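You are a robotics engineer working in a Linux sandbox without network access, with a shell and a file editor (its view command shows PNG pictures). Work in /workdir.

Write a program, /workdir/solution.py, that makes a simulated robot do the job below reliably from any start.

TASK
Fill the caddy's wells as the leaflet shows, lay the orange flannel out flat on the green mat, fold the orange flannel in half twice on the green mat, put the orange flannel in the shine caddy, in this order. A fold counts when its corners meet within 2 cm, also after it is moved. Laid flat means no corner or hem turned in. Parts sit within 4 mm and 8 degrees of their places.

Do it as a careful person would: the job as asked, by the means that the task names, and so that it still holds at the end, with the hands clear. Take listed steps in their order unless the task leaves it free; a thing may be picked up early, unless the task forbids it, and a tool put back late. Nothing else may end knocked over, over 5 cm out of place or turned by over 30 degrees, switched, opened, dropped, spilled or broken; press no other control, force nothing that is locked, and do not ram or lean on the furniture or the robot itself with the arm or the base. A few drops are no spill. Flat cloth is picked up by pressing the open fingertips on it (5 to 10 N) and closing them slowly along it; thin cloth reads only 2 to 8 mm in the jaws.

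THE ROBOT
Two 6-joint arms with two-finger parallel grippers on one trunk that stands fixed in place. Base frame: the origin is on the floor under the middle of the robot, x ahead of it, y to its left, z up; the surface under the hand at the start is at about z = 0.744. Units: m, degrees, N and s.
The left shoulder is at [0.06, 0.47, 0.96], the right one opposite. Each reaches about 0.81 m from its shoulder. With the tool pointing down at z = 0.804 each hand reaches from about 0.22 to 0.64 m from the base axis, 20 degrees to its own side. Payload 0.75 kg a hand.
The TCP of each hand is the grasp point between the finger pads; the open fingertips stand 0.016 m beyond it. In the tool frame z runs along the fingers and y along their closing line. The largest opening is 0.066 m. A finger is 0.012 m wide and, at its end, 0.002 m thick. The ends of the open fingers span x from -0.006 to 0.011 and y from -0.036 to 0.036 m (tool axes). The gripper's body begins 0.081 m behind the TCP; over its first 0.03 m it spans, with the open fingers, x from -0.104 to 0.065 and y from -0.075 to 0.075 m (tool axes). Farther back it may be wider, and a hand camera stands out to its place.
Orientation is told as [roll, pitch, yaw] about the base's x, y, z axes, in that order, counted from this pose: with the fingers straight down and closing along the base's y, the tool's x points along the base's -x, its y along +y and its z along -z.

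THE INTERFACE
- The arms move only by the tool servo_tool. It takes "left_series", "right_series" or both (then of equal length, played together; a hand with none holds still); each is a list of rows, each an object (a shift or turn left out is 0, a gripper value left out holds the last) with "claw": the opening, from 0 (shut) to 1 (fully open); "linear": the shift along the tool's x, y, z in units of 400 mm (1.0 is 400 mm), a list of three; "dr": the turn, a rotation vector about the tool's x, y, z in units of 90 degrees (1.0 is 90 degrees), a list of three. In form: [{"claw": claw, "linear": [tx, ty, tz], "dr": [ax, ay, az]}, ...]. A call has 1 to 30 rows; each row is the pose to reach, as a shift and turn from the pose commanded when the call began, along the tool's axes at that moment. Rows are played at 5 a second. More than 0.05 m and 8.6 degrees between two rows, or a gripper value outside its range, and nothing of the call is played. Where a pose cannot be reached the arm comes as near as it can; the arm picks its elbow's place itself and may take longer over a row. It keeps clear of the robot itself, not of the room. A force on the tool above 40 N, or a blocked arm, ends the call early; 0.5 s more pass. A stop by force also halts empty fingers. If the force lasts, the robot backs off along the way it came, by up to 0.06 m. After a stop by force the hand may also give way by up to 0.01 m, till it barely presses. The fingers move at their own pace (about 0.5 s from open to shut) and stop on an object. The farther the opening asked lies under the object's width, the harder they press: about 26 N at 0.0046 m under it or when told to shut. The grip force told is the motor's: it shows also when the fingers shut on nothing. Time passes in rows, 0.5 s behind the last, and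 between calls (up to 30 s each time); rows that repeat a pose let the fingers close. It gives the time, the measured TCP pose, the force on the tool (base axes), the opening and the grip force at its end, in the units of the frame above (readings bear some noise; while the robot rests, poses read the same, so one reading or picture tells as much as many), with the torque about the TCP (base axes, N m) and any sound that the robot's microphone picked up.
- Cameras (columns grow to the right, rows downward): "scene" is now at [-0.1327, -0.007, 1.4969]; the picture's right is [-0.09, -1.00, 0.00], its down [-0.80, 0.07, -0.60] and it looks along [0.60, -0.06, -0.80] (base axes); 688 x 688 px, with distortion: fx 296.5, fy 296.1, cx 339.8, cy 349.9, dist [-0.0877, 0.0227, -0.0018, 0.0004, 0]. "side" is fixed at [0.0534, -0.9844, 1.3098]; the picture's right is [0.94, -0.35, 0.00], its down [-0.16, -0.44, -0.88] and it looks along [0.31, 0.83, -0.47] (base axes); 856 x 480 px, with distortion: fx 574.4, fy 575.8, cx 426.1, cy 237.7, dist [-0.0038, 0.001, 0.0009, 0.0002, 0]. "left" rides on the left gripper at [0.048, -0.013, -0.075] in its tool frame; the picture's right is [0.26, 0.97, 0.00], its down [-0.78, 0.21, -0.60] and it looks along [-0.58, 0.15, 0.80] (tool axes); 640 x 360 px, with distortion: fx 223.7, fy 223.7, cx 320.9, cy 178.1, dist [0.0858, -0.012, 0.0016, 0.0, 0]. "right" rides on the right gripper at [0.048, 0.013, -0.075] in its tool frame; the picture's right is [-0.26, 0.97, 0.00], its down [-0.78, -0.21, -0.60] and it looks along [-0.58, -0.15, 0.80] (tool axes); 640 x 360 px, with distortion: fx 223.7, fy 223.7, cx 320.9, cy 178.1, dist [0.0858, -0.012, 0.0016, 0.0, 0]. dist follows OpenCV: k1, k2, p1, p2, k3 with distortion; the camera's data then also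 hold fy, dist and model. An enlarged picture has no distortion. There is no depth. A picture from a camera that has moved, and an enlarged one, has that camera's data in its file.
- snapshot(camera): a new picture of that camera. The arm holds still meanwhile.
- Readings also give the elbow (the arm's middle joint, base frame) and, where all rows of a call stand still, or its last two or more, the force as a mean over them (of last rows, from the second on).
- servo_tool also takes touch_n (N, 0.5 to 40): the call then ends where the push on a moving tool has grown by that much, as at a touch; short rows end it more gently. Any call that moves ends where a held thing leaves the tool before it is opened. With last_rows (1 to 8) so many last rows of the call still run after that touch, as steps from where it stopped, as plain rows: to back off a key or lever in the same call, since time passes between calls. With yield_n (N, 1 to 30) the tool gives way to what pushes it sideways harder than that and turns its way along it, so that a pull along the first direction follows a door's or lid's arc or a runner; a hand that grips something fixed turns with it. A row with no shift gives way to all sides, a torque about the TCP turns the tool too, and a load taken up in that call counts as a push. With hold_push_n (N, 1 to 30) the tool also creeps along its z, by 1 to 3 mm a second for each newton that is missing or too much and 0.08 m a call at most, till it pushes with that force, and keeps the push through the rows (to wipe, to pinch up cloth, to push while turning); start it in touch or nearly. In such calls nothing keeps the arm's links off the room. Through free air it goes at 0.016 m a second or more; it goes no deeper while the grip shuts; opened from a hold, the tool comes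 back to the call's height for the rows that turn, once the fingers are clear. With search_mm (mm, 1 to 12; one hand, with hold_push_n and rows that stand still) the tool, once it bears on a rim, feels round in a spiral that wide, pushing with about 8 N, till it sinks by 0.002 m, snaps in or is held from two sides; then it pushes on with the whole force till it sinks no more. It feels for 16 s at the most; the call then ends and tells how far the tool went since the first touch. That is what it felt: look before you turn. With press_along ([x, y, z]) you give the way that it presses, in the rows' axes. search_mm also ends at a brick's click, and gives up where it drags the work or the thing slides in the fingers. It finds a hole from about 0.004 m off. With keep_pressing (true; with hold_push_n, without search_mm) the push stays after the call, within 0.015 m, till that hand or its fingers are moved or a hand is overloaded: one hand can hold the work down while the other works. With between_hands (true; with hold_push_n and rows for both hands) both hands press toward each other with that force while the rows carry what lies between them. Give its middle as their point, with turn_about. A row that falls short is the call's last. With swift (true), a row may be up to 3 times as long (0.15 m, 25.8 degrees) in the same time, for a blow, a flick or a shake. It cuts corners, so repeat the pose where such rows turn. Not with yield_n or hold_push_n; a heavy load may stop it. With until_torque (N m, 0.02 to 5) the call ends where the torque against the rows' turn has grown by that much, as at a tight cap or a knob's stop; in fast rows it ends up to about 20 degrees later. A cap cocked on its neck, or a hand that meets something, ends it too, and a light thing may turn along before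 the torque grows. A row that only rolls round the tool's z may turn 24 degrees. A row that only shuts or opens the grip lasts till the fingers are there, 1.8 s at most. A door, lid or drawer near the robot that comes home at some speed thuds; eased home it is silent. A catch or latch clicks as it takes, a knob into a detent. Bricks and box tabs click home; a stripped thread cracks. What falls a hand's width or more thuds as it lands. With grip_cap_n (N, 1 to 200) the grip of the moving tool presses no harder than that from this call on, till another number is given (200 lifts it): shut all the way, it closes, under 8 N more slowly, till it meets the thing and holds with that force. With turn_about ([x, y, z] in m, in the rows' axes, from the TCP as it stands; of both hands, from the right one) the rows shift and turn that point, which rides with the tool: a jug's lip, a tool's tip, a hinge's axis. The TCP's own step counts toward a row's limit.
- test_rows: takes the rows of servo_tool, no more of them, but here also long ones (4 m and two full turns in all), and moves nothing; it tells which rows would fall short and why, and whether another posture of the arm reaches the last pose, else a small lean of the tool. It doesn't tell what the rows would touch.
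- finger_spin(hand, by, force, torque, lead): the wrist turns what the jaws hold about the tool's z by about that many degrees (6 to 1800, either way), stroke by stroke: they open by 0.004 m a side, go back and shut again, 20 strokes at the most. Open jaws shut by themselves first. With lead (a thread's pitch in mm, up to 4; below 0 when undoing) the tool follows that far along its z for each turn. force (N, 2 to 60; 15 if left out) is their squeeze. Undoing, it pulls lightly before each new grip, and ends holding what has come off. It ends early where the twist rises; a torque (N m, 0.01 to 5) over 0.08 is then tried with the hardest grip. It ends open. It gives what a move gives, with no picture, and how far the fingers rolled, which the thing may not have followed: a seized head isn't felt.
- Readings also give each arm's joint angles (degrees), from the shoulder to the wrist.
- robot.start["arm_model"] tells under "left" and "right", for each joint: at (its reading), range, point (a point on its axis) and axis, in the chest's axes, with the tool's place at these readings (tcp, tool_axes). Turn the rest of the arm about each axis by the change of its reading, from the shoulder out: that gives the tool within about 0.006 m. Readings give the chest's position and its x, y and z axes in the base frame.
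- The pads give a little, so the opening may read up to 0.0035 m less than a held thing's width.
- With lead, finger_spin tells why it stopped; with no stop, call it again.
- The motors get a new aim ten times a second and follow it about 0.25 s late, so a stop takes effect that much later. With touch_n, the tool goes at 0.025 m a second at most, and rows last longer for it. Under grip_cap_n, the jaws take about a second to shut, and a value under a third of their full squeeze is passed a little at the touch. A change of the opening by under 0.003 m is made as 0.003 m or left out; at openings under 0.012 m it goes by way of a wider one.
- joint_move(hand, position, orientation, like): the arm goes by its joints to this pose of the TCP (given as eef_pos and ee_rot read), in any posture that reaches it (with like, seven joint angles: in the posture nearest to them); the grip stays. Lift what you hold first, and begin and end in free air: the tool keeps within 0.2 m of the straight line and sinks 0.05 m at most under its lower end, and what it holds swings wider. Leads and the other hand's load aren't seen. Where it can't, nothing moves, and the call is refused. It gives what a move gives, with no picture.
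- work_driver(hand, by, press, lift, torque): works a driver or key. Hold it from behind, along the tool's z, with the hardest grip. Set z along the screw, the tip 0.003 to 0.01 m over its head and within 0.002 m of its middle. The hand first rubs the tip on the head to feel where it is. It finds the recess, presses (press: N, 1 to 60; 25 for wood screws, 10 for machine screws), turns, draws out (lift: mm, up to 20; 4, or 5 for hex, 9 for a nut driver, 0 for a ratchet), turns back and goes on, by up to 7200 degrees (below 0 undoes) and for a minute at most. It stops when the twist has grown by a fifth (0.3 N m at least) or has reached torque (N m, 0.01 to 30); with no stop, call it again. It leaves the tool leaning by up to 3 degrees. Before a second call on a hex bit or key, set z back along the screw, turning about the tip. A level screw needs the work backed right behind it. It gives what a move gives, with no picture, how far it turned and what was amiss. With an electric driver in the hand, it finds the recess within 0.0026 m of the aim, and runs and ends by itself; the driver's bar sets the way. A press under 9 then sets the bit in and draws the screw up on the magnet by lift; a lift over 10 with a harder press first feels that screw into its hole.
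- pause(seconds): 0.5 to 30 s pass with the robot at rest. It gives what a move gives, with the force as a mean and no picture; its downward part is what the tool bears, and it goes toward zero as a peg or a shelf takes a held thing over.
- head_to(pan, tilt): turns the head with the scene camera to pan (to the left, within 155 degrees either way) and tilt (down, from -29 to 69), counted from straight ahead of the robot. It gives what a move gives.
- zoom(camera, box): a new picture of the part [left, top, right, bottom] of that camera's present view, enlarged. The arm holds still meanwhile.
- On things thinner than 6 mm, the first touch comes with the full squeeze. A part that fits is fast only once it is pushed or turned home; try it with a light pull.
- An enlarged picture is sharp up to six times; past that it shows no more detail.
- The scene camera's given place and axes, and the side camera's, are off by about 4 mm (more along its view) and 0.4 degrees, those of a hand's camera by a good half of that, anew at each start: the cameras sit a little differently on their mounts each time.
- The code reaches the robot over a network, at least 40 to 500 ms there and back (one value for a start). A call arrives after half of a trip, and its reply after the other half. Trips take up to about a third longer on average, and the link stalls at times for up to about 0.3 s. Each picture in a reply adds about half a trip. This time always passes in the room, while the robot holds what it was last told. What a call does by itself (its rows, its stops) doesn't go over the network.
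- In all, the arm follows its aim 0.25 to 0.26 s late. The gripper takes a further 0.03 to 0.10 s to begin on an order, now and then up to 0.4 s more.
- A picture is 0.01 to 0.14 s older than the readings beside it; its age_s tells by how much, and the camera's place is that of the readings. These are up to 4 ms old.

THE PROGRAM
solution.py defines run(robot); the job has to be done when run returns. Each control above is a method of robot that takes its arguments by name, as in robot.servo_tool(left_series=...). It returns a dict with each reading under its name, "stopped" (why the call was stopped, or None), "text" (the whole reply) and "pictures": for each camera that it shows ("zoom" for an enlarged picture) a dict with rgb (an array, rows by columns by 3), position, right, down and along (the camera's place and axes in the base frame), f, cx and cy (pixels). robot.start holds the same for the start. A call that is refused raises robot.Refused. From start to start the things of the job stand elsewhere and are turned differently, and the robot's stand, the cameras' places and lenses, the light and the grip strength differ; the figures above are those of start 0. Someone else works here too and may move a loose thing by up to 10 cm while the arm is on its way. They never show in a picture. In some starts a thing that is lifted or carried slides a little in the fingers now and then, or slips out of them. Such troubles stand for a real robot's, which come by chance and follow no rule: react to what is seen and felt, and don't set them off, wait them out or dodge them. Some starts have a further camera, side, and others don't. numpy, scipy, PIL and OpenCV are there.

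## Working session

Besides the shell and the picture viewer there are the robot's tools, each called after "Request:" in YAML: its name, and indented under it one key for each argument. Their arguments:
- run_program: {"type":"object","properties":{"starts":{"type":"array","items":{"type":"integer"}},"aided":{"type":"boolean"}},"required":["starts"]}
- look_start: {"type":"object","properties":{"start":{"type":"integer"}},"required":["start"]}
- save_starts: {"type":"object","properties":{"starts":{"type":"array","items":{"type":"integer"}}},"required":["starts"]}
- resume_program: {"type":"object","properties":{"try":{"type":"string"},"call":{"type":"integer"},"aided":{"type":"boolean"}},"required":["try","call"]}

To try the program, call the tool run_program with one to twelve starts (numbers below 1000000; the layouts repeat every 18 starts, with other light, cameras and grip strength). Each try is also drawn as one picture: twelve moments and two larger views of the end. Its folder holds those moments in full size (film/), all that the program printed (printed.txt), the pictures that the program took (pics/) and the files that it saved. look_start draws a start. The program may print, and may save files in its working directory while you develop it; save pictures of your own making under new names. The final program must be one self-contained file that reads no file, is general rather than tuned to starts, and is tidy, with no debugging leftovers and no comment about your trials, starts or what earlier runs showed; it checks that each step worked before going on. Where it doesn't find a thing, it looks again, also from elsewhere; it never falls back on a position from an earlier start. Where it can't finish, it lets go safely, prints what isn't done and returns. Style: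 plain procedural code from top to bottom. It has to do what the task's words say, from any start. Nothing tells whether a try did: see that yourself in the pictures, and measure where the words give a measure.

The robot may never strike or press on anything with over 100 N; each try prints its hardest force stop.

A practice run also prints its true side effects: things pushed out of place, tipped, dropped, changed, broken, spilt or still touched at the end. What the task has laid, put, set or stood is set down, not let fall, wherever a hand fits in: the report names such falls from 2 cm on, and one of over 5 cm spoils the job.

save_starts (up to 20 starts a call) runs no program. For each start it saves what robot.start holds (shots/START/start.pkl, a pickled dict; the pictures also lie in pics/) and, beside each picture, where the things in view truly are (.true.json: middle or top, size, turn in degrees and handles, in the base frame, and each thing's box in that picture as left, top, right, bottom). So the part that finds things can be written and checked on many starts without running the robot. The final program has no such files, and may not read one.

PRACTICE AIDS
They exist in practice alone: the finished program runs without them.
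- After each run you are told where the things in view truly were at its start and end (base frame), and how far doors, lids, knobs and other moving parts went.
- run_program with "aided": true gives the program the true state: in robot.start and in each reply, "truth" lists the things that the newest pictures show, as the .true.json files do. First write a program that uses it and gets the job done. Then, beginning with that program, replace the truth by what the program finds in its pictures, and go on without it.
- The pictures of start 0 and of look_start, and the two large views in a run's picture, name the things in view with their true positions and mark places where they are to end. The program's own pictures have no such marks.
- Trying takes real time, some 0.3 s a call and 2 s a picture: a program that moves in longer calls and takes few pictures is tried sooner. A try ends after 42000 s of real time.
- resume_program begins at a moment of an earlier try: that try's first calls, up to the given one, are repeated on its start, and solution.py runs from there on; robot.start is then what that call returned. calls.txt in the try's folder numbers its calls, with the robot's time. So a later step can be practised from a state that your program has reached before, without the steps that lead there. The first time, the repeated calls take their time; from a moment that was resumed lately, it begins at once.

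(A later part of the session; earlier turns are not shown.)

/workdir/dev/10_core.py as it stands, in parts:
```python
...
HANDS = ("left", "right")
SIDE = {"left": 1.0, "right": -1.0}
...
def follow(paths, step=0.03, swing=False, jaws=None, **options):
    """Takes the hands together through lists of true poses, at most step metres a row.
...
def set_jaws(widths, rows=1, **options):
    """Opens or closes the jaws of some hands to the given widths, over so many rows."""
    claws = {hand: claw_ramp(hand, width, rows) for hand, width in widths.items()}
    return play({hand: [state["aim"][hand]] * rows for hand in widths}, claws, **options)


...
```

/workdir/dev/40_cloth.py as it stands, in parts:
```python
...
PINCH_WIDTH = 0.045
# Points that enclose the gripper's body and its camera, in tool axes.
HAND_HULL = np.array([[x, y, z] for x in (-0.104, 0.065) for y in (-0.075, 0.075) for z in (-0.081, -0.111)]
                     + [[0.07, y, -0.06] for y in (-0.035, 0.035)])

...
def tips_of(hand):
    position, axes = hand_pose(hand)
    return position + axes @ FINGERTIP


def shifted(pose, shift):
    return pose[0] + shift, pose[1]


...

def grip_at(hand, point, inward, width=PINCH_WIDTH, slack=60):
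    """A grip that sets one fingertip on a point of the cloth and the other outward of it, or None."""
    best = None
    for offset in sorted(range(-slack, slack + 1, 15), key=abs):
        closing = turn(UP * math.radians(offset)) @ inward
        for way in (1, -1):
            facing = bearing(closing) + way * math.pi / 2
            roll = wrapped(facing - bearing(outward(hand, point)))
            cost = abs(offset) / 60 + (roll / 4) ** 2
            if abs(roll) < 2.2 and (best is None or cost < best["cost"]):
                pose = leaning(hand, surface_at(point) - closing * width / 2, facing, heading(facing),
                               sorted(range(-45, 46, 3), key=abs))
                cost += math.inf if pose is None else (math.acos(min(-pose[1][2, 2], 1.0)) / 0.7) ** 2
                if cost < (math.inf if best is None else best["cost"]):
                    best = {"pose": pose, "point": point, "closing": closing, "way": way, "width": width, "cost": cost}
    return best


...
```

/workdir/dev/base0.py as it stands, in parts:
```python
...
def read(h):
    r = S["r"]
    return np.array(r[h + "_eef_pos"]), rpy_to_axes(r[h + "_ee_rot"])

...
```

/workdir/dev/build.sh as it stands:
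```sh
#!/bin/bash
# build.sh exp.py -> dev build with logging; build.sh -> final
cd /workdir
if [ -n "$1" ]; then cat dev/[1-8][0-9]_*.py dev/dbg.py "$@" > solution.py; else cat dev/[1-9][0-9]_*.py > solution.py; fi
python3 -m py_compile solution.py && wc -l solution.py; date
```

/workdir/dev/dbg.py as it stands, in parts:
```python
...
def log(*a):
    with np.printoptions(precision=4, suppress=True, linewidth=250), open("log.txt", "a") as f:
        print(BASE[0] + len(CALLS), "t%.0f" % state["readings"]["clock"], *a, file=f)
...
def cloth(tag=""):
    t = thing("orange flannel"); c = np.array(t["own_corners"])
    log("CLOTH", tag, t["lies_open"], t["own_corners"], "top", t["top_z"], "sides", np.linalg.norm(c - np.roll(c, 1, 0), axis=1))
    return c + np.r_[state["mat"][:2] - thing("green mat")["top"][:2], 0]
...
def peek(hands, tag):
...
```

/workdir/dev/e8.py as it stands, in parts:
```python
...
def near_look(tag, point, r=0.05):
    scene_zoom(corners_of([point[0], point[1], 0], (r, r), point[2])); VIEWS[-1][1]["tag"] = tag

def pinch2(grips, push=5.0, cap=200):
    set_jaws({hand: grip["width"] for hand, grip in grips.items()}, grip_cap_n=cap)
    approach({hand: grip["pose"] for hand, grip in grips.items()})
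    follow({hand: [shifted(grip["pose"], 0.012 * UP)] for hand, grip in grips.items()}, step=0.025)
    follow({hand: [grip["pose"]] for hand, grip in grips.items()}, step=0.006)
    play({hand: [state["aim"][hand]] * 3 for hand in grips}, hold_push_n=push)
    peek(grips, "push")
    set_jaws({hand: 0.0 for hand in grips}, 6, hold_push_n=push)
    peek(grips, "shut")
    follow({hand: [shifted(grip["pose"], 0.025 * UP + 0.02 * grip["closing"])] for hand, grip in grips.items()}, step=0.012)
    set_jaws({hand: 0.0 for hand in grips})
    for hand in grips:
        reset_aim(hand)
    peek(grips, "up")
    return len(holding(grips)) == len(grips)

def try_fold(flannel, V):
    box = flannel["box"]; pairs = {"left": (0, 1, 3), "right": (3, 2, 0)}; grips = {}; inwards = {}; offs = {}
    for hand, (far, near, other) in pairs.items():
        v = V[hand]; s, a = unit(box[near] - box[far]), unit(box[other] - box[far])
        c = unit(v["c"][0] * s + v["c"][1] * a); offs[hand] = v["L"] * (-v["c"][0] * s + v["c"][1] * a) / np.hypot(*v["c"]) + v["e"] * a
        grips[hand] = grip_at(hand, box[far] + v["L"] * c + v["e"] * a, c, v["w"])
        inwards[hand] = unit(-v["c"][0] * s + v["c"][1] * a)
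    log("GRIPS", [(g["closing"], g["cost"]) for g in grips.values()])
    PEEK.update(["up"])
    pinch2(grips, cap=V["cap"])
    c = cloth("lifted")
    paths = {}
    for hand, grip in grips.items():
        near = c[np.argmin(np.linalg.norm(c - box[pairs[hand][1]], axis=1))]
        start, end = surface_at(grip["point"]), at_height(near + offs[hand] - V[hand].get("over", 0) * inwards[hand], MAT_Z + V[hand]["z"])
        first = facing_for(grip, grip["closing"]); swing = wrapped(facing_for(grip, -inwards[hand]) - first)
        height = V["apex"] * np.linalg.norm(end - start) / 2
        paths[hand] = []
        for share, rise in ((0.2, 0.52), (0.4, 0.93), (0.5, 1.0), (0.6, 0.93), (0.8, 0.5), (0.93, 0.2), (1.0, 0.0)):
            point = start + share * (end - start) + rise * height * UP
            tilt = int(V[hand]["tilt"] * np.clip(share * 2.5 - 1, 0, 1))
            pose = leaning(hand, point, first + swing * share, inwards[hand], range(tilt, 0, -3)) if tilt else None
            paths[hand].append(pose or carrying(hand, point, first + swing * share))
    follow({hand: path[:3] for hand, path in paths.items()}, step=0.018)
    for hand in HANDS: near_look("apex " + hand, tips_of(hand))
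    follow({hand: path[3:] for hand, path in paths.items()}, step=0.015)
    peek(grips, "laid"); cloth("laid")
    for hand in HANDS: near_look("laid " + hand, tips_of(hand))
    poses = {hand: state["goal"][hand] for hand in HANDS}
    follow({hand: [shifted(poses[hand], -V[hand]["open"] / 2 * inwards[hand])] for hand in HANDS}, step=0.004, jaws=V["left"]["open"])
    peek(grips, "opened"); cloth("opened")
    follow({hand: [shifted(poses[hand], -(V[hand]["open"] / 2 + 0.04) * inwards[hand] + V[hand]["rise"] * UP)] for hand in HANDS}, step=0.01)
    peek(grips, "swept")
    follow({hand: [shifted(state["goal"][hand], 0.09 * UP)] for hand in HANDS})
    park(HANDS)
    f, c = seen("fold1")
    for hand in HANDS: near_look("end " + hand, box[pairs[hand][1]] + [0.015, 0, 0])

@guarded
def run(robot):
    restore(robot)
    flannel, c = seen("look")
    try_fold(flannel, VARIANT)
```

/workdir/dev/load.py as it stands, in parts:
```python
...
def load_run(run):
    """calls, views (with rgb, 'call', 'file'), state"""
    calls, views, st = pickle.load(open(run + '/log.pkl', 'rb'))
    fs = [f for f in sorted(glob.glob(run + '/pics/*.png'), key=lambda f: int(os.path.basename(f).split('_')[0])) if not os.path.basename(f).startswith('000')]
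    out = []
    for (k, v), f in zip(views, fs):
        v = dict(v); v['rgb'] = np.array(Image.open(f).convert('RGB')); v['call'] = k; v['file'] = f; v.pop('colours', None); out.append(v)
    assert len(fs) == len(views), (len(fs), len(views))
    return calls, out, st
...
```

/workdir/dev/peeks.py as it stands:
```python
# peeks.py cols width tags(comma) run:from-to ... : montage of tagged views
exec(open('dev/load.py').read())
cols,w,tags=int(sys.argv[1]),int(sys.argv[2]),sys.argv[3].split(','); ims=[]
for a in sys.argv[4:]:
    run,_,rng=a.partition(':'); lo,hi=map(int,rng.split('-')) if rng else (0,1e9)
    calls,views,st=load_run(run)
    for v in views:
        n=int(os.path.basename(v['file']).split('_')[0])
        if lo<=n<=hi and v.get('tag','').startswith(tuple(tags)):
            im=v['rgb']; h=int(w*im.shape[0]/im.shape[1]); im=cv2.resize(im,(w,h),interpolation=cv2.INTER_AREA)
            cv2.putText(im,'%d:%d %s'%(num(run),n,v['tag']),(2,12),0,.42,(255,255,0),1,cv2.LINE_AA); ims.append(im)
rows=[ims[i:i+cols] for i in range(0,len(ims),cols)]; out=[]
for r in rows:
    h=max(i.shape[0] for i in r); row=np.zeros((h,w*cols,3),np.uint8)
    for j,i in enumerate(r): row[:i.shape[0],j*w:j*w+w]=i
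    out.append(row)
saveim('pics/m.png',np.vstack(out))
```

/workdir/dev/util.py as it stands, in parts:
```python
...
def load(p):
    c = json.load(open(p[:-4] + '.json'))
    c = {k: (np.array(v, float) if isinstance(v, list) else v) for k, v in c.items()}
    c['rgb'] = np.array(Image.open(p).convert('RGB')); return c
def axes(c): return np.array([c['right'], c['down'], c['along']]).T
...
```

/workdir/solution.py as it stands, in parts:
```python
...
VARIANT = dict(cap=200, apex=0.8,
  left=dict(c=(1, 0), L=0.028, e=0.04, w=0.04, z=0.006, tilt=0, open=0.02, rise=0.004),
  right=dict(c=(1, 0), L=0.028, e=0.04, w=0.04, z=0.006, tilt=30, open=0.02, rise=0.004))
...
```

Request:
resume_program:
  try: "009_start12"
  call: 49
  aided: true

```text
start 12: the program ran to its end; ended at 141 s after 28 calls; force stops 0; side effects: none; picture: runs/010_start12/film.png
truly, at the start (base frame, m): wax tin middle [0.24, 0.217, 0.753], turned 143.0 degrees; dauber middle [0.265, 0.424, 0.779], turned 169.0 degrees; cream jar middle [0.317, 0.267, 0.764], turned -90.0 degrees; edge dye bottle middle [0.333, 0.174, 0.777], turned -100.0 degrees; orange flannel middle [0.496, 0.279, 0.756], its own corners [[0.525, 0.268, 0.741], [0.498, 0.177, 0.741], [0.547, 0.194, 0.744], [0.43, 0.31, 0.741]], 29% lying open; green mat top [0.395, -0.085, 0.744], turned -90.0 degrees; caddy top [0.425, -0.41, 0.746], turned -90.0 degrees; steel shank middle [0.33, 0.523, 0.76], turned 0.0 degrees; heel dowel middle [0.423, 0.525, 0.769], turned 0.0 degrees; heel dowel middle [0.468, 0.525, 0.769], turned 0.0 degrees; cork filler middle [0.397, 0.586, 0.76], turned 0.0 degrees; rubber top piece middle [0.294, 0.585, 0.762], turned 0.0 degrees
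truly, at the end (base frame, m): wax tin middle [0.24, 0.217, 0.753], turned 143.0 degrees; dauber middle [0.265, 0.424, 0.779], turned 169.0 degrees; cream jar middle [0.317, 0.267, 0.764], turned -90.0 degrees; edge dye bottle middle [0.332, 0.173, 0.777], turned -100.0 degrees; orange flannel middle [0.335, -0.056, 0.747], its own corners [[0.325, 0.078, 0.767], [0.255, -0.174, 0.754], [0.25, -0.186, 0.754], [0.29, 0.08, 0.745]], 51% lying open; green mat top [0.395, -0.085, 0.744], turned -90.0 degrees; caddy top [0.425, -0.41, 0.746], turned -90.0 degrees; rubber top piece middle [0.294, 0.585, 0.762], turned 0.0 degrees; dark heel lift middle [0.294, 0.673, 0.761], turned 0.0 degrees; cork filler middle [0.397, 0.586, 0.76], turned 0.0 degrees; dark heel lift middle [0.394, 0.673, 0.761], turned 0.0 degrees; steel shank middle [0.33, 0.523, 0.76], turned 0.0 degrees; heel dowel middle [0.423, 0.525, 0.769], turned 0.0 degrees; parts board middle [0.395, 0.665, 0.756], turned -90.0 degrees; leather sole middle [0.395, 0.773, 0.768], turned 0.0 degrees; toe plate middle [0.491, 0.585, 0.761], turned 0.0 degrees
```

```bash
cd /workdir; cut -c1-220 runs/010_start12/log.txt; python3 dev/peeks.py 5 340 up,apex,laid,end,fold runs/010_start12
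```

```text
49 t100 RESTORED 100.4
51 t100 CLOTH look area 1.020 sides [275. 272. 277. 266.] gaps [ 5. 11.  2.  2.] 0.98 [[0.53, 0.068, 0.745], [0.515, -0.203, 0.745], [0.248, -0.188, 0.754], [0.269, 0.078, 0.745]] top 0.755 sides [0.2612 0.2714 0.2676 0.
51 t100 MARK look
51 t100 GRIPS [(array([-0.9783, -0.207 ,  0.    ]), 0.6295066889265146), (array([-0.9989,  0.0474,  0.    ]), 0.0501929226790255)]
56 t111    push left [0.5213 0.0349 0.7491] miss [ 0.3 -5.4  5.1] lean 24 Fz 8.6 w 0.0399 0.2
56 t111    push right [ 0.5073 -0.1584  0.7468] miss [-2.2  1.2  2.8] lean 0 Fz 8.2 w 0.0401 0.6
57 t118 STOPPED servo_tool stopped in row 5 (right hand): the held thing left the tool; the commanded pose is now the measured one
57 t118    shut left [0.5224 0.0315 0.7492] miss [0. 0. 0.] lean 26 Fz -0.3 w 0.0075 0.0
57 t118    shut right [ 0.5093 -0.1565  0.7468] miss [0. 0. 0.] lean 0 Fz 1.7 w 0.0071 0.1
58 t120 STOPPED servo_tool stopped in row 1 (left hand): the held thing left the tool; the commanded pose is now the measured one
61 t123    up left [0.5237 0.0314 0.7525] miss [ 0.5 -0.8 -1.1] lean 26 Fz -2.2 w 0.002 28.0
62 t123    up right [ 0.5078 -0.1564  0.75  ] miss [0.6 0.4 0.4] lean 0 Fz -1.2 w 0.0019 25.6
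63 t123 CLOTH lifted 0.92 [[0.541, 0.057, 0.75], [0.512, -0.186, 0.782], [0.268, -0.184, 0.756], [0.298, 0.079, 0.745]] top 0.782 sides [0.244  0.2468 0.2454 0.2649]
67 t130    laid left [0.3263 0.0417 0.7542] miss [5.2 0.1 4.2] lean 0 Fz 7.3 w 0.002 28.3
67 t130    laid right [ 0.2962 -0.1386  0.7501] miss [0.3 2.5 0.1] lean 24 Fz 2.3 w 0.0019 25.9
67 t130 CLOTH laid 0.51 [[0.349, 0.069, 0.763], [0.285, -0.166, 0.779], [0.263, -0.183, 0.756], [0.298, 0.079, 0.745]] top 0.779 sides [0.055  0.2441 0.0361 0.2646]
70 t132    opened left [0.3127 0.0448 0.7489] miss [ 1.6  2.5 -1.1] lean 0 Fz -5.7 w 0.0201 0.0
70 t132    opened right [ 0.2934 -0.1411  0.7531] miss [ 7.5 -0.4  3.1] lean 24 Fz 1.3 w 0.0197 0.0
70 t132 CLOTH opened 0.51 [[0.328, 0.077, 0.768], [0.272, -0.17, 0.778], [0.252, -0.185, 0.755], [0.292, 0.08, 0.745]] top 0.778 sides [0.0428 0.2535 0.034  0.2682]
71 t133    swept left [0.3039 0.0448 0.7499] miss [32.8  0.4 -4.1] lean 0 Fz -5.3 w 0.0201 0.0
71 t133    swept right [ 0.2932 -0.1412  0.7531] miss [47.3 -2.4 -0.9] lean 24 Fz -0.1 w 0.0197 0.0
75 t140 CLOTH fold1 area 0.545 sides [282. 148. 277. 137.] gaps [ 3. 10.  3.  3.] 0.51 [[0.325, 0.078, 0.767], [0.255, -0.174, 0.754], [0.25, -0.186, 0.754], [0.29, 0.08, 0.745]] top 0.767 sides [0.0414 0.2619 0.013  0.2
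75 t140 MARK fold1Traceback (most recent call last):
  File "/workdir/dev/peeks.py", line 6, in <module>
    calls,views,st=load_run(run)
                   ~~~~~~~~^^^^^
  File "<string>", line 13, in load_run
AssertionError: (13, 12)
```

View /workdir/pics/m.png

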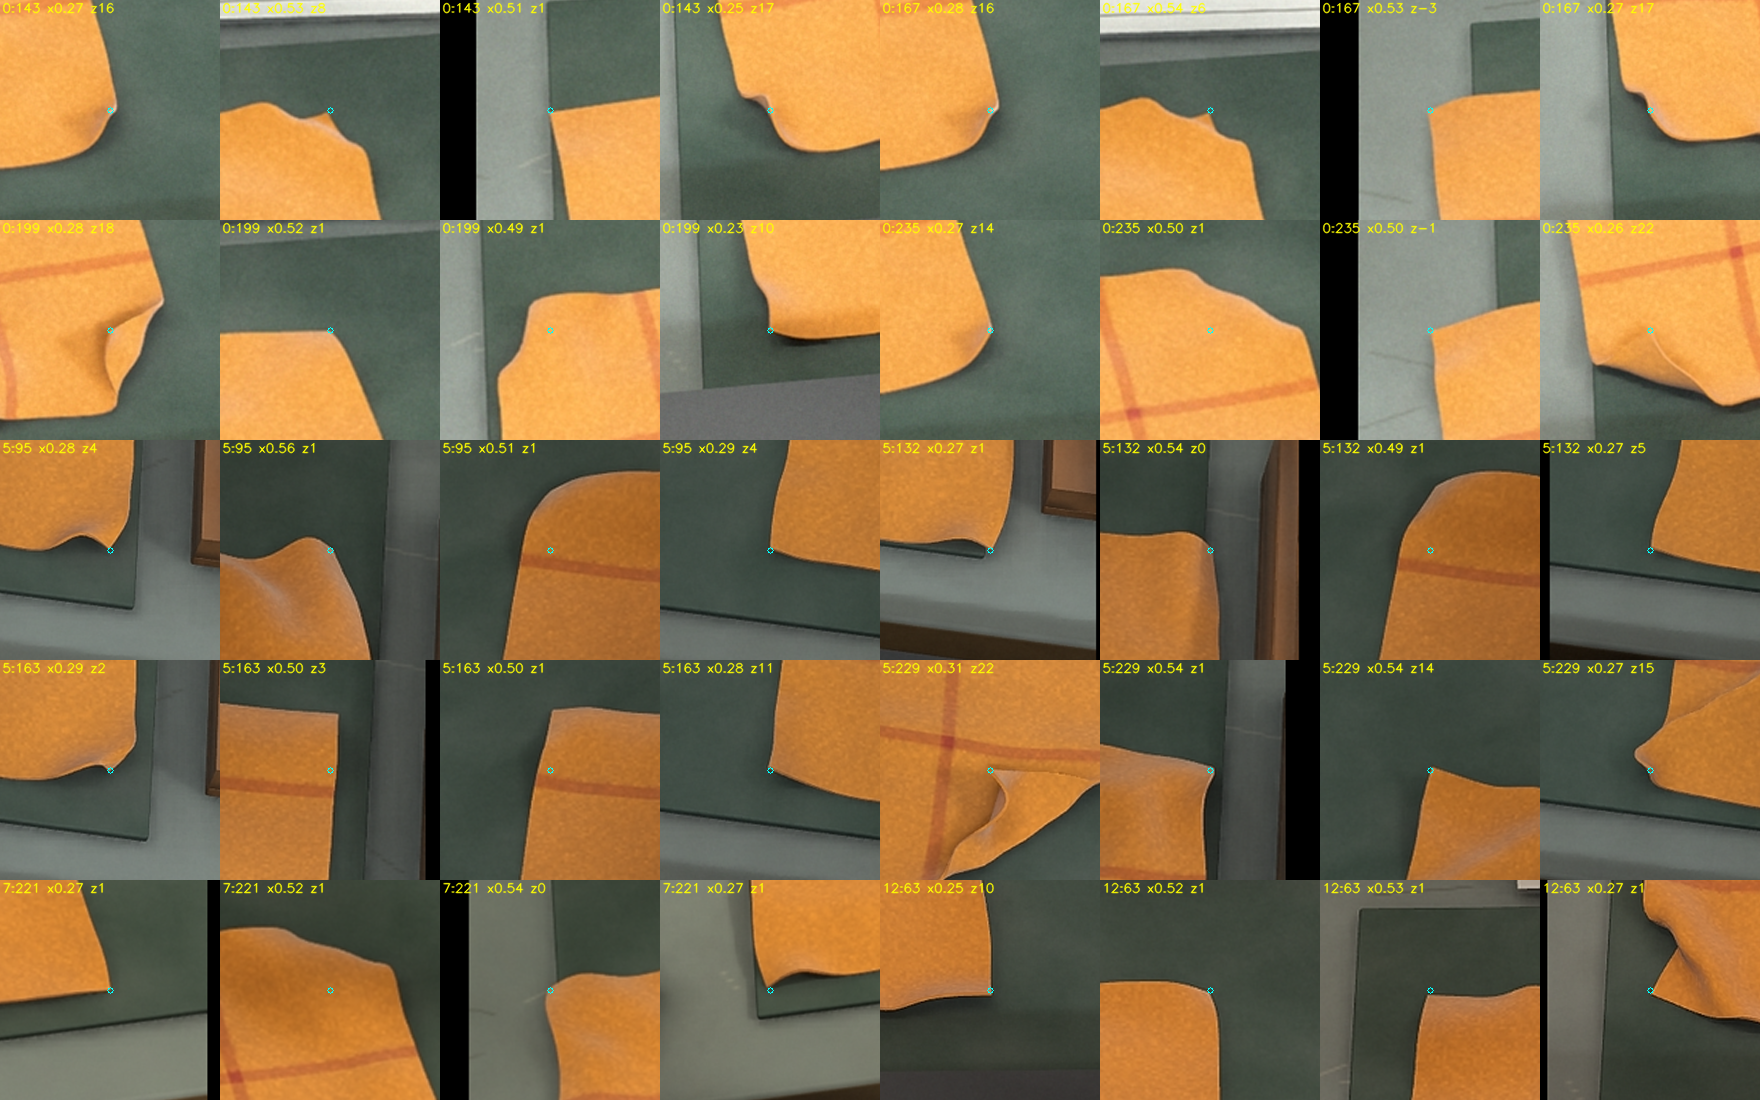

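```bash
cd /workdir && python3 - <<'E'
s=open('dev/load.py').read()
s=s.replace("    out = []\n    for (k, v), f in zip","    out = []; fs = fs[len(fs) - len(views):]\n    for (k, v), f in zip")
open('dev/load.py','w').write(s)
import pickle
calls=pickle.load(open('runs/010_start12/log.pkl','rb'))[0]
for i in (20,21,22): print(i,calls[i][0],calls[i][2]['text'][:700],'\n')
print(calls[7][2]['text'][:600])
E
python3 dev/peeks.py 5 340 up,apex,laid,end,fold runs/010_start12
```

```text
20 servo_tool clock: 132.1
left_eef_pos: [0.3165, 0.0351, 0.7614]
left_ee_rot: [2.7, 1.3, -92.7]
left_wrist_force: [7.4, -9.7, -5.7]
left_ft_torque: [0.11, 0.01, -0.12]
left_grip_width: 0.0201
left_finger_force: 0.0
left_joint angles: [60.7, 45.3, 0.0, 78.7, -3.7, 55.7, -30.1]
left_elbow: [0.1852, 0.248, 1.129]
right_eef_pos: [0.2893, -0.1428, 0.7655]
right_ee_rot: [-23.7, 1.1, 88.7]
right_wrist_force: [4.3, 4.6, 1.3]
right_ft_torque: [0.08, 0.04, 0.1]
right_grip_width: 0.0197
right_finger_force: 0.0
right_joint angles: [65.9, 28.4, 0.0, 117.2, -43.2, 33.6, 13.3]
right_elbow: [0.1401, -0.2919, 1.1959]
right hand out of reach, approached as far as the arm can: row 3 (row 3: the arm would meet the robot's b 

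21 servo_tool clock: 133.0
left_eef_pos: [0.3077, 0.0352, 0.7624]
left_ee_rot: [2.7, 1.3, -92.9]
left_wrist_force: [6.3, -10.9, -5.3]
left_ft_torque: [0.13, 0.06, -0.07]
left_grip_width: 0.0201
left_finger_force: 0.0
left_joint angles: [61.5, 44.5, 0.0, 80.1, -3.7, 55.2, -29.3]
left_elbow: [0.1799, 0.2479, 1.132]
right_eef_pos: [0.2891, -0.1429, 0.7655]
right_ee_rot: [-23.7, 1.2, 88.7]
right_wrist_force: [4.7, 5.3, -0.1]
right_ft_torque: [0.0, 0.03, 0.15]
right_grip_width: 0.0197
right_finger_force: 0.0
right_joint angles: [65.9, 28.3, 0.0, 117.2, -43.2, 33.6, 13.3]
right_elbow: [0.1389, -0.2919, 1.1961]
right hand out of reach, approached as far as the arm can: row 1 (row 1: the arm would meet the robot' 

22 servo_tool clock: 134.5
left_eef_pos: [0.3096, 0.0329, 0.8539]
left_ee_rot: [3.1, 1.2, -92.1]
left_wrist_force: [0.5, 0.4, -4.4]
left_ft_torque: [-0.13, 0.0, -0.02]
left_grip_width: 0.0201
left_finger_force: 0.0
left_joint angles: [61.6, 35.9, 0.0, 76.5, -3.5, 67.1, -29.2]
left_elbow: [0.1671, 0.273, 1.168]
right_eef_pos: [0.2842, -0.1403, 0.8522]
right_ee_rot: [-23.1, 1.1, 89.3]
right_wrist_force: [-0.4, -0.9, -4.9]
right_ft_torque: [0.1, -0.05, -0.05]
right_grip_width: 0.0202
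right_finger_force: 0.0
right_joint angles: [66.4, 15.7, 0.0, 115.4, -31.4, 45.0, -1.5]
right_elbow: [0.115, -0.3431, 1.2328]
left joints allow a turn about the tool's z of: [140.0, -200.0]
right joints allow a turn about the to 

clock: 118.5
left_eef_pos: [0.5224, 0.0226, 0.7595]
left_ee_rot: [1.2, -23.5, -77.9]
left_wrist_force: [0.5, -1.1, -0.3]
left_mean force: [-9.05, 7.56, 8.35]
left_ft_torque: [0.01, -0.1, 0.07]
left_grip_width: 0.0075
left_finger_force: 0.0
left_joint angles: [40.0, 62.9, 0.0, 46.8, 16.8, 51.9, -46.0]
left_elbow: [0.2849, 0.2812, 1.044]
right_eef_pos: [0.5103, -0.1588, 0.7627]
right_ee_rot: [0.3, -1.5, 90.4]
right_wrist_force: [9.1, 5.1, 1.7]
right_mean force: [-3.37, -1.83, 8.05]
right_ft_torque: [-0.09, 0.18, 0.02]
right_grip_width: 0.0071
right_finger_force: 0.1
right_joint angles: [34.2, 53
```

View /workdir/pics/m.png

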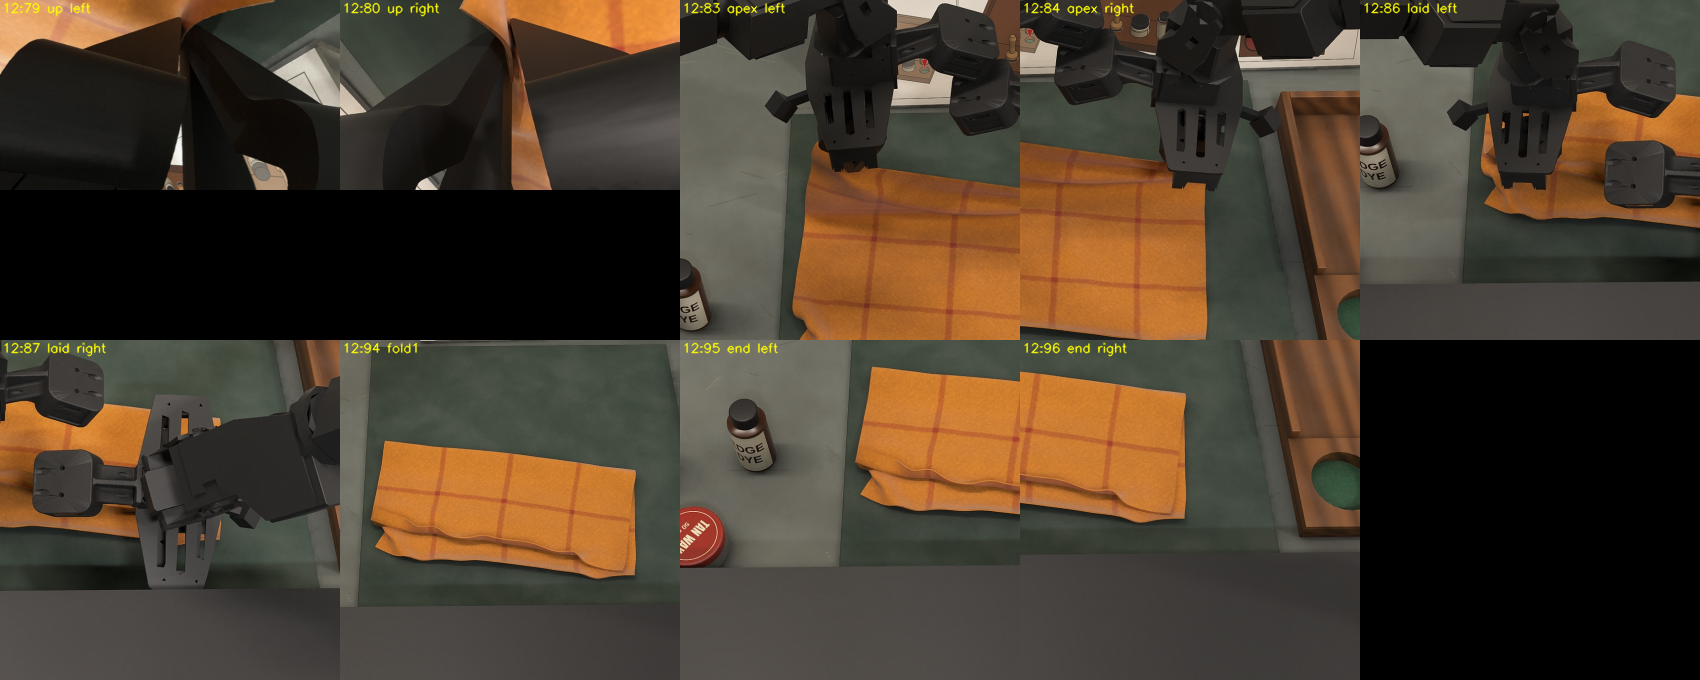

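```bash
cd /workdir && python3 - <<'E'
import pickle,glob,re,collections
c=collections.Counter()
for f in glob.glob('runs/0[01][09]_*/log.pkl'):
    for n,a,r in pickle.load(open(f,'rb'))[0]:
        for l in r['text'].split('\n'):
            if 'out of reach' in l or 'fell short' in l: c[(f[5:16],re.sub(r'rows? [\d, -]+','',l)[:150], str(r[l.split()[0]+'_eef_pos']), str(r[l.split()[0]+'_ee_rot']))]+=1
for k,v in list(c.items())[:14]: print(v,k)
s=open('dev/40_cloth.py').read()
s=s.replace('''# Points that enclose the gripper's body and its camera, in tool axes.
HAND_HULL = np.array([[x, y, z] for x in (-0.104, 0.065) for y in (-0.075, 0.075) for z in (-0.081, -0.111)]
                     + [[0.07, y, -0.06] for y in (-0.035, 0.035)])''','''# Points that enclose the gripper's body, the housing on its front and the camera on its back, in tool axes.
HAND_HULL = np.array([[x, y, z] for x in (-0.035, 0.035) for y in (-0.075, 0.075) for z in (-0.075, -0.15)]
                     + [[x, y, z] for x, z in ((-0.104, -0.081), (-0.13, -0.11), (-0.11, -0.15), (0.068, -0.06))
                        for y in (-0.028, 0.028)])''')
s=s.replace('''def grip_at(hand, point, inward, width=PINCH_WIDTH, slack=60):''','''def grip_at(hand, point, inward, width=PINCH_WIDTH, slack=60, ways=(1, -1)):''').replace("for way in (1, -1):","for way in ways:").replace("if abs(roll) < 2.2 and","if abs(roll) < 2.7 and")
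open('dev/40_cloth.py','w').write(s)
s=open('dev/e8.py').read()
s=s.replace('''    set_jaws({hand: 0.0 for hand in grips}, 6, hold_push_n=push)''','''    follow({hand: [shifted(grip["pose"], 0.004 * grip["closing"])] for hand, grip in grips.items()}, step=0.0005, jaws=0.0, hold_push_n=push)''')
s=s.replace('''c, v["w"])''','''c, v["w"], ways=(-int(SIDE[hand]),) if v["c"][1] == 0 else (1, -1))''')
s=s.replace('''    for hand in HANDS: near_look("apex " + hand, tips_of(hand))\n''','').replace('''    for hand in HANDS: near_look("laid " + hand, tips_of(hand))\n''','').replace('''    for hand in HANDS: near_look("end " + hand, box[pairs[hand][1]] + [0.015, 0, 0])\n''','')
s=s.replace('''    peek(grips, "swept")''','''    peek(grips, "swept"); cloth("swept")''').replace('PEEK.update(["up"])','PEEK.update(["up", "opened"])')
s=s.replace('''    try_fold(flannel, VARIANT)''','''    k = 0
    while True:
        try: os.mkdir("/tmp/variant_%s_%d" % (RUN, k)); break
        except FileExistsError: k += 1
        except OSError: k = os.urandom(1)[0]; break
    log("VARIANT", k, time.time(), VARIANTS[k % len(VARIANTS)])
    try_fold(flannel, VARIANTS[k % len(VARIANTS)])''')
open('dev/e8.py','w').write(s)
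E
cat > dev/_v.py <<'E'

RUN = "a"
hem = dict(c=(1, 0), L=0.028, e=0.04, w=0.04, z=0.006, tilt=0, open=0.02, rise=0.002)
diag = dict(c=(1, 1), L=0.034, e=0.0, w=0.04, z=0.006, tilt=0, open=0.02, rise=0.002)
VARIANTS = [dict(cap=200, apex=0.8, left=hem, right=dict(hem, L=0.02, w=0.032)),
            dict(cap=8, apex=0.8, left=diag, right=dict(diag, z=0.02, over=0.012, rise=-0.012)),
            dict(cap=8, apex=0.8, left=dict(hem, e=0.055), right=dict(hem, z=0.02, over=0.012, rise=-0.012))]
E
python3 - <<'E'
s=open('/workdir/dev/e8.py').read()
a=s.index("    k = 0\n    while True"); b=s.index('    log("VARIANT"')
s=s[:a]+'    k = os.urandom(1)[0]\n'+s[b:]
open('/workdir/dev/e8.py','w').write(s)
E
dev/build.sh dev/_state.py dev/_v.py dev/e8.py
```

```text
1 ('010_start12', "right hand out of reach, approached as far as the arm can: (: the arm would meet the robot's body; short by 0.005 m and 0.0 degrees)", '[0.2893, -0.1428, 0.7655]', '[-23.7, 1.1, 88.7]')
1 ('010_start12', "right hand out of reach, approached as far as the arm can: (: the arm would meet the robot's body; short by 0.008 m and 0.0 degrees)", '[0.2891, -0.1429, 0.7655]', '[-23.7, 1.2, 88.7]')
1 ('009_start11', 'right hand out of reach, approached as far as the arm can: (: the arm would meet the other arm; short by 0.003 m and 1.0 degrees)', '[0.2922, 0.0707, 0.919]', '[10.6, -14.4, 67.1]')
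1 ('009_start11', 'left hand out of reach, approached as far as the arm can: (: the arm would meet the other arm; short by 0.023 m and 3.0 degrees)', '[0.4585, 0.0137, 0.9364]', '[14.4, -5.8, -108.8]')
1 ('009_start11', 'right hand out of reach, approached as far as the arm can: (: the arm would meet the other arm; short by 0.022 m and 3.0 degrees)', '[0.2938, 0.0703, 0.9164]', '[9.8, -14.8, 67.1]')
1 ('009_start11', 'left hand out of reach, approached as far as the arm can: (: the arm is stretched; short by 0.008 m and 3.0 degrees)', '[0.455, 0.0112, 0.9356]', '[6.2, -4.0, -110.4]')
1 ('009_start11', 'left hand out of reach, approached as far as the arm can: (: the arm would meet the other arm; short by 0.01 m and 2.0 degrees)', '[0.4423, 0.0233, 0.9238]', '[5.7, -3.9, -109.8]')
1 ('009_start11', 'left hand out of reach, approached as far as the arm can: (: the arm is stretched; short by 0.009 m and 4.0 degrees)', '[0.4357, 0.0386, 1.0373]', '[3.8, -8.7, -61.7]')
1 ('009_start11', 'left hand out of reach, approached as far as the arm can: (: the arm is stretched; short by 0.011 m and 2.0 degrees)', '[0.49, 0.0907, 1.0337]', '[1.5, -9.4, -47.0]')
1 ('009_start11', 'right hand out of reach, approached as far as the arm can: (: the arm would meet the other arm; short by 0.018 m and 1.0 degrees)', '[0.4223, 0.0455, 0.935]', '[-13.7, -8.9, 117.7]')
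1 ('009_start11', 'left hand out of reach, approached as far as the arm can: (: the arm would meet the other arm; short by 0.006 m and 1.0 degrees)', '[0.4606, 0.0693, 0.8456]', '[2.9, -6.1, -56.7]')
1 ('009_start11', 'right hand out of reach, approached as far as the arm can: (: the arm would meet the other arm; short by 0.009 m and 1.0 degrees)', '[0.3646, 0.0381, 0.8771]', '[-6.0, -8.7, 78.3]')
1 ('009_start11', 'left hand out of reach, approached as far as the arm can: (: joint 5 at its end (1 is at the shoulder); short by 0.005 m and 1.0 degrees)', '[0.2167, 0.4347, 1.1912]', '[12.6, 1.6, 24.0]')
1 ('009_start11', 'left hand out of reach, approached as far as the arm can: (: the arm is stretched; short by 0.025 m and 3.0 degrees)', '[0.3884, -0.0225, 0.9307]', '[0.3, -3.1, -66.5]')
1373 solution.py
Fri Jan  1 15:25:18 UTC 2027
```

Request:
resume_program:
  try: "009_start12"
  call: 49
  aided: true

```text
start 12: the program ran to its end; ended at 146 s after 25 calls; force stops 0; side effects: none; picture: runs/011_start12/film.png
truly, at the start (base frame, m): wax tin middle [0.24, 0.217, 0.753], turned 143.0 degrees; dauber middle [0.265, 0.424, 0.779], turned 169.0 degrees; cream jar middle [0.317, 0.267, 0.764], turned -90.0 degrees; edge dye bottle middle [0.333, 0.174, 0.777], turned -100.0 degrees; orange flannel middle [0.496, 0.279, 0.756], its own corners [[0.525, 0.268, 0.741], [0.498, 0.177, 0.741], [0.547, 0.194, 0.744], [0.43, 0.31, 0.741]], 29% lying open; green mat top [0.395, -0.085, 0.744], turned -90.0 degrees; caddy top [0.425, -0.41, 0.746], turned -90.0 degrees; steel shank middle [0.33, 0.523, 0.76], turned 0.0 degrees; heel dowel middle [0.423, 0.525, 0.769], turned 0.0 degrees; heel dowel middle [0.468, 0.525, 0.769], turned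 0.0 degrees; cork filler middle [0.397, 0.586, 0.76], turned 0.0 degrees; rubber top piece middle [0.294, 0.585, 0.762], turned 0.0 degrees
truly, at the end (base frame, m): wax tin middle [0.24, 0.217, 0.753], turned 143.0 degrees; dauber middle [0.265, 0.424, 0.779], turned 169.0 degrees; cream jar middle [0.317, 0.267, 0.764], turned -90.0 degrees; edge dye bottle middle [0.332, 0.173, 0.777], turned -100.0 degrees; orange flannel middle [0.33, -0.048, 0.747], its own corners [[0.305, 0.083, 0.769], [0.271, -0.18, 0.753], [0.252, -0.182, 0.753], [0.268, 0.084, 0.745]], 53% lying open; green mat top [0.395, -0.085, 0.744], turned -90.0 degrees; caddy top [0.425, -0.41, 0.746], turned -90.0 degrees; rubber top piece middle [0.294, 0.585, 0.762], turned 0.0 degrees; dark heel lift middle [0.294, 0.673, 0.761], turned 0.0 degrees; dark heel lift middle [0.394, 0.673, 0.761], turned 0.0 degrees; cork filler middle [0.397, 0.586, 0.76], turned 0.0 degrees; steel shank middle [0.33, 0.523, 0.76], turned 0.0 degrees; parts board middle [0.395, 0.665, 0.756], turned -90.0 degrees; heel dowel middle [0.423, 0.525, 0.769], turned 0.0 degrees; leather sole middle [0.395, 0.773, 0.768], turned 0.0 degrees; heel dowel middle [0.468, 0.525, 0.769], turned 0.0 degrees
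```

Request:
resume_program:
  try: "009_start12"
  call: 49
  aided: true

```text
start 12: the program ran to its end; ended at 142 s after 25 calls; force stops 0; side effects: none; picture: runs/012_start12/film.png
truly, at the start (base frame, m): wax tin middle [0.24, 0.217, 0.753], turned 143.0 degrees; dauber middle [0.265, 0.424, 0.779], turned 169.0 degrees; cream jar middle [0.317, 0.267, 0.764], turned -90.0 degrees; edge dye bottle middle [0.333, 0.174, 0.777], turned -100.0 degrees; orange flannel middle [0.496, 0.279, 0.756], its own corners [[0.525, 0.268, 0.741], [0.498, 0.177, 0.741], [0.547, 0.194, 0.744], [0.43, 0.31, 0.741]], 29% lying open; green mat top [0.395, -0.085, 0.744], turned -90.0 degrees; caddy top [0.425, -0.41, 0.746], turned -90.0 degrees; steel shank middle [0.33, 0.523, 0.76], turned 0.0 degrees; heel dowel middle [0.423, 0.525, 0.769], turned 0.0 degrees; heel dowel middle [0.468, 0.525, 0.769], turned 0.0 degrees; cork filler middle [0.397, 0.586, 0.76], turned 0.0 degrees; rubber top piece middle [0.294, 0.585, 0.762], turned 0.0 degrees
truly, at the end (base frame, m): wax tin middle [0.24, 0.217, 0.753], turned 143.0 degrees; dauber middle [0.265, 0.424, 0.779], turned 169.0 degrees; cream jar middle [0.317, 0.267, 0.764], turned -90.0 degrees; edge dye bottle middle [0.332, 0.173, 0.777], turned -100.0 degrees; orange flannel middle [0.319, -0.051, 0.747], its own corners [[0.272, 0.08, 0.773], [0.252, -0.179, 0.755], [0.261, -0.189, 0.749], [0.262, 0.077, 0.745]], 50% lying open; green mat top [0.395, -0.085, 0.744], turned -90.0 degrees; caddy top [0.425, -0.41, 0.746], turned -90.0 degrees; rubber top piece middle [0.294, 0.585, 0.762], turned 0.0 degrees; dark heel lift middle [0.294, 0.673, 0.761], turned 0.0 degrees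; dark heel lift middle [0.394, 0.673, 0.761], turned 0.0 degrees; cork filler middle [0.397, 0.586, 0.76], turned 0.0 degrees; steel shank middle [0.33, 0.523, 0.76], turned 0.0 degrees; parts board middle [0.395, 0.665, 0.756], turned -90.0 degrees; heel dowel middle [0.423, 0.525, 0.769], turned 0.0 degrees; leather sole middle [0.395, 0.773, 0.768], turned 0.0 degrees; heel dowel middle [0.468, 0.525, 0.769], turned 0.0 degrees
```

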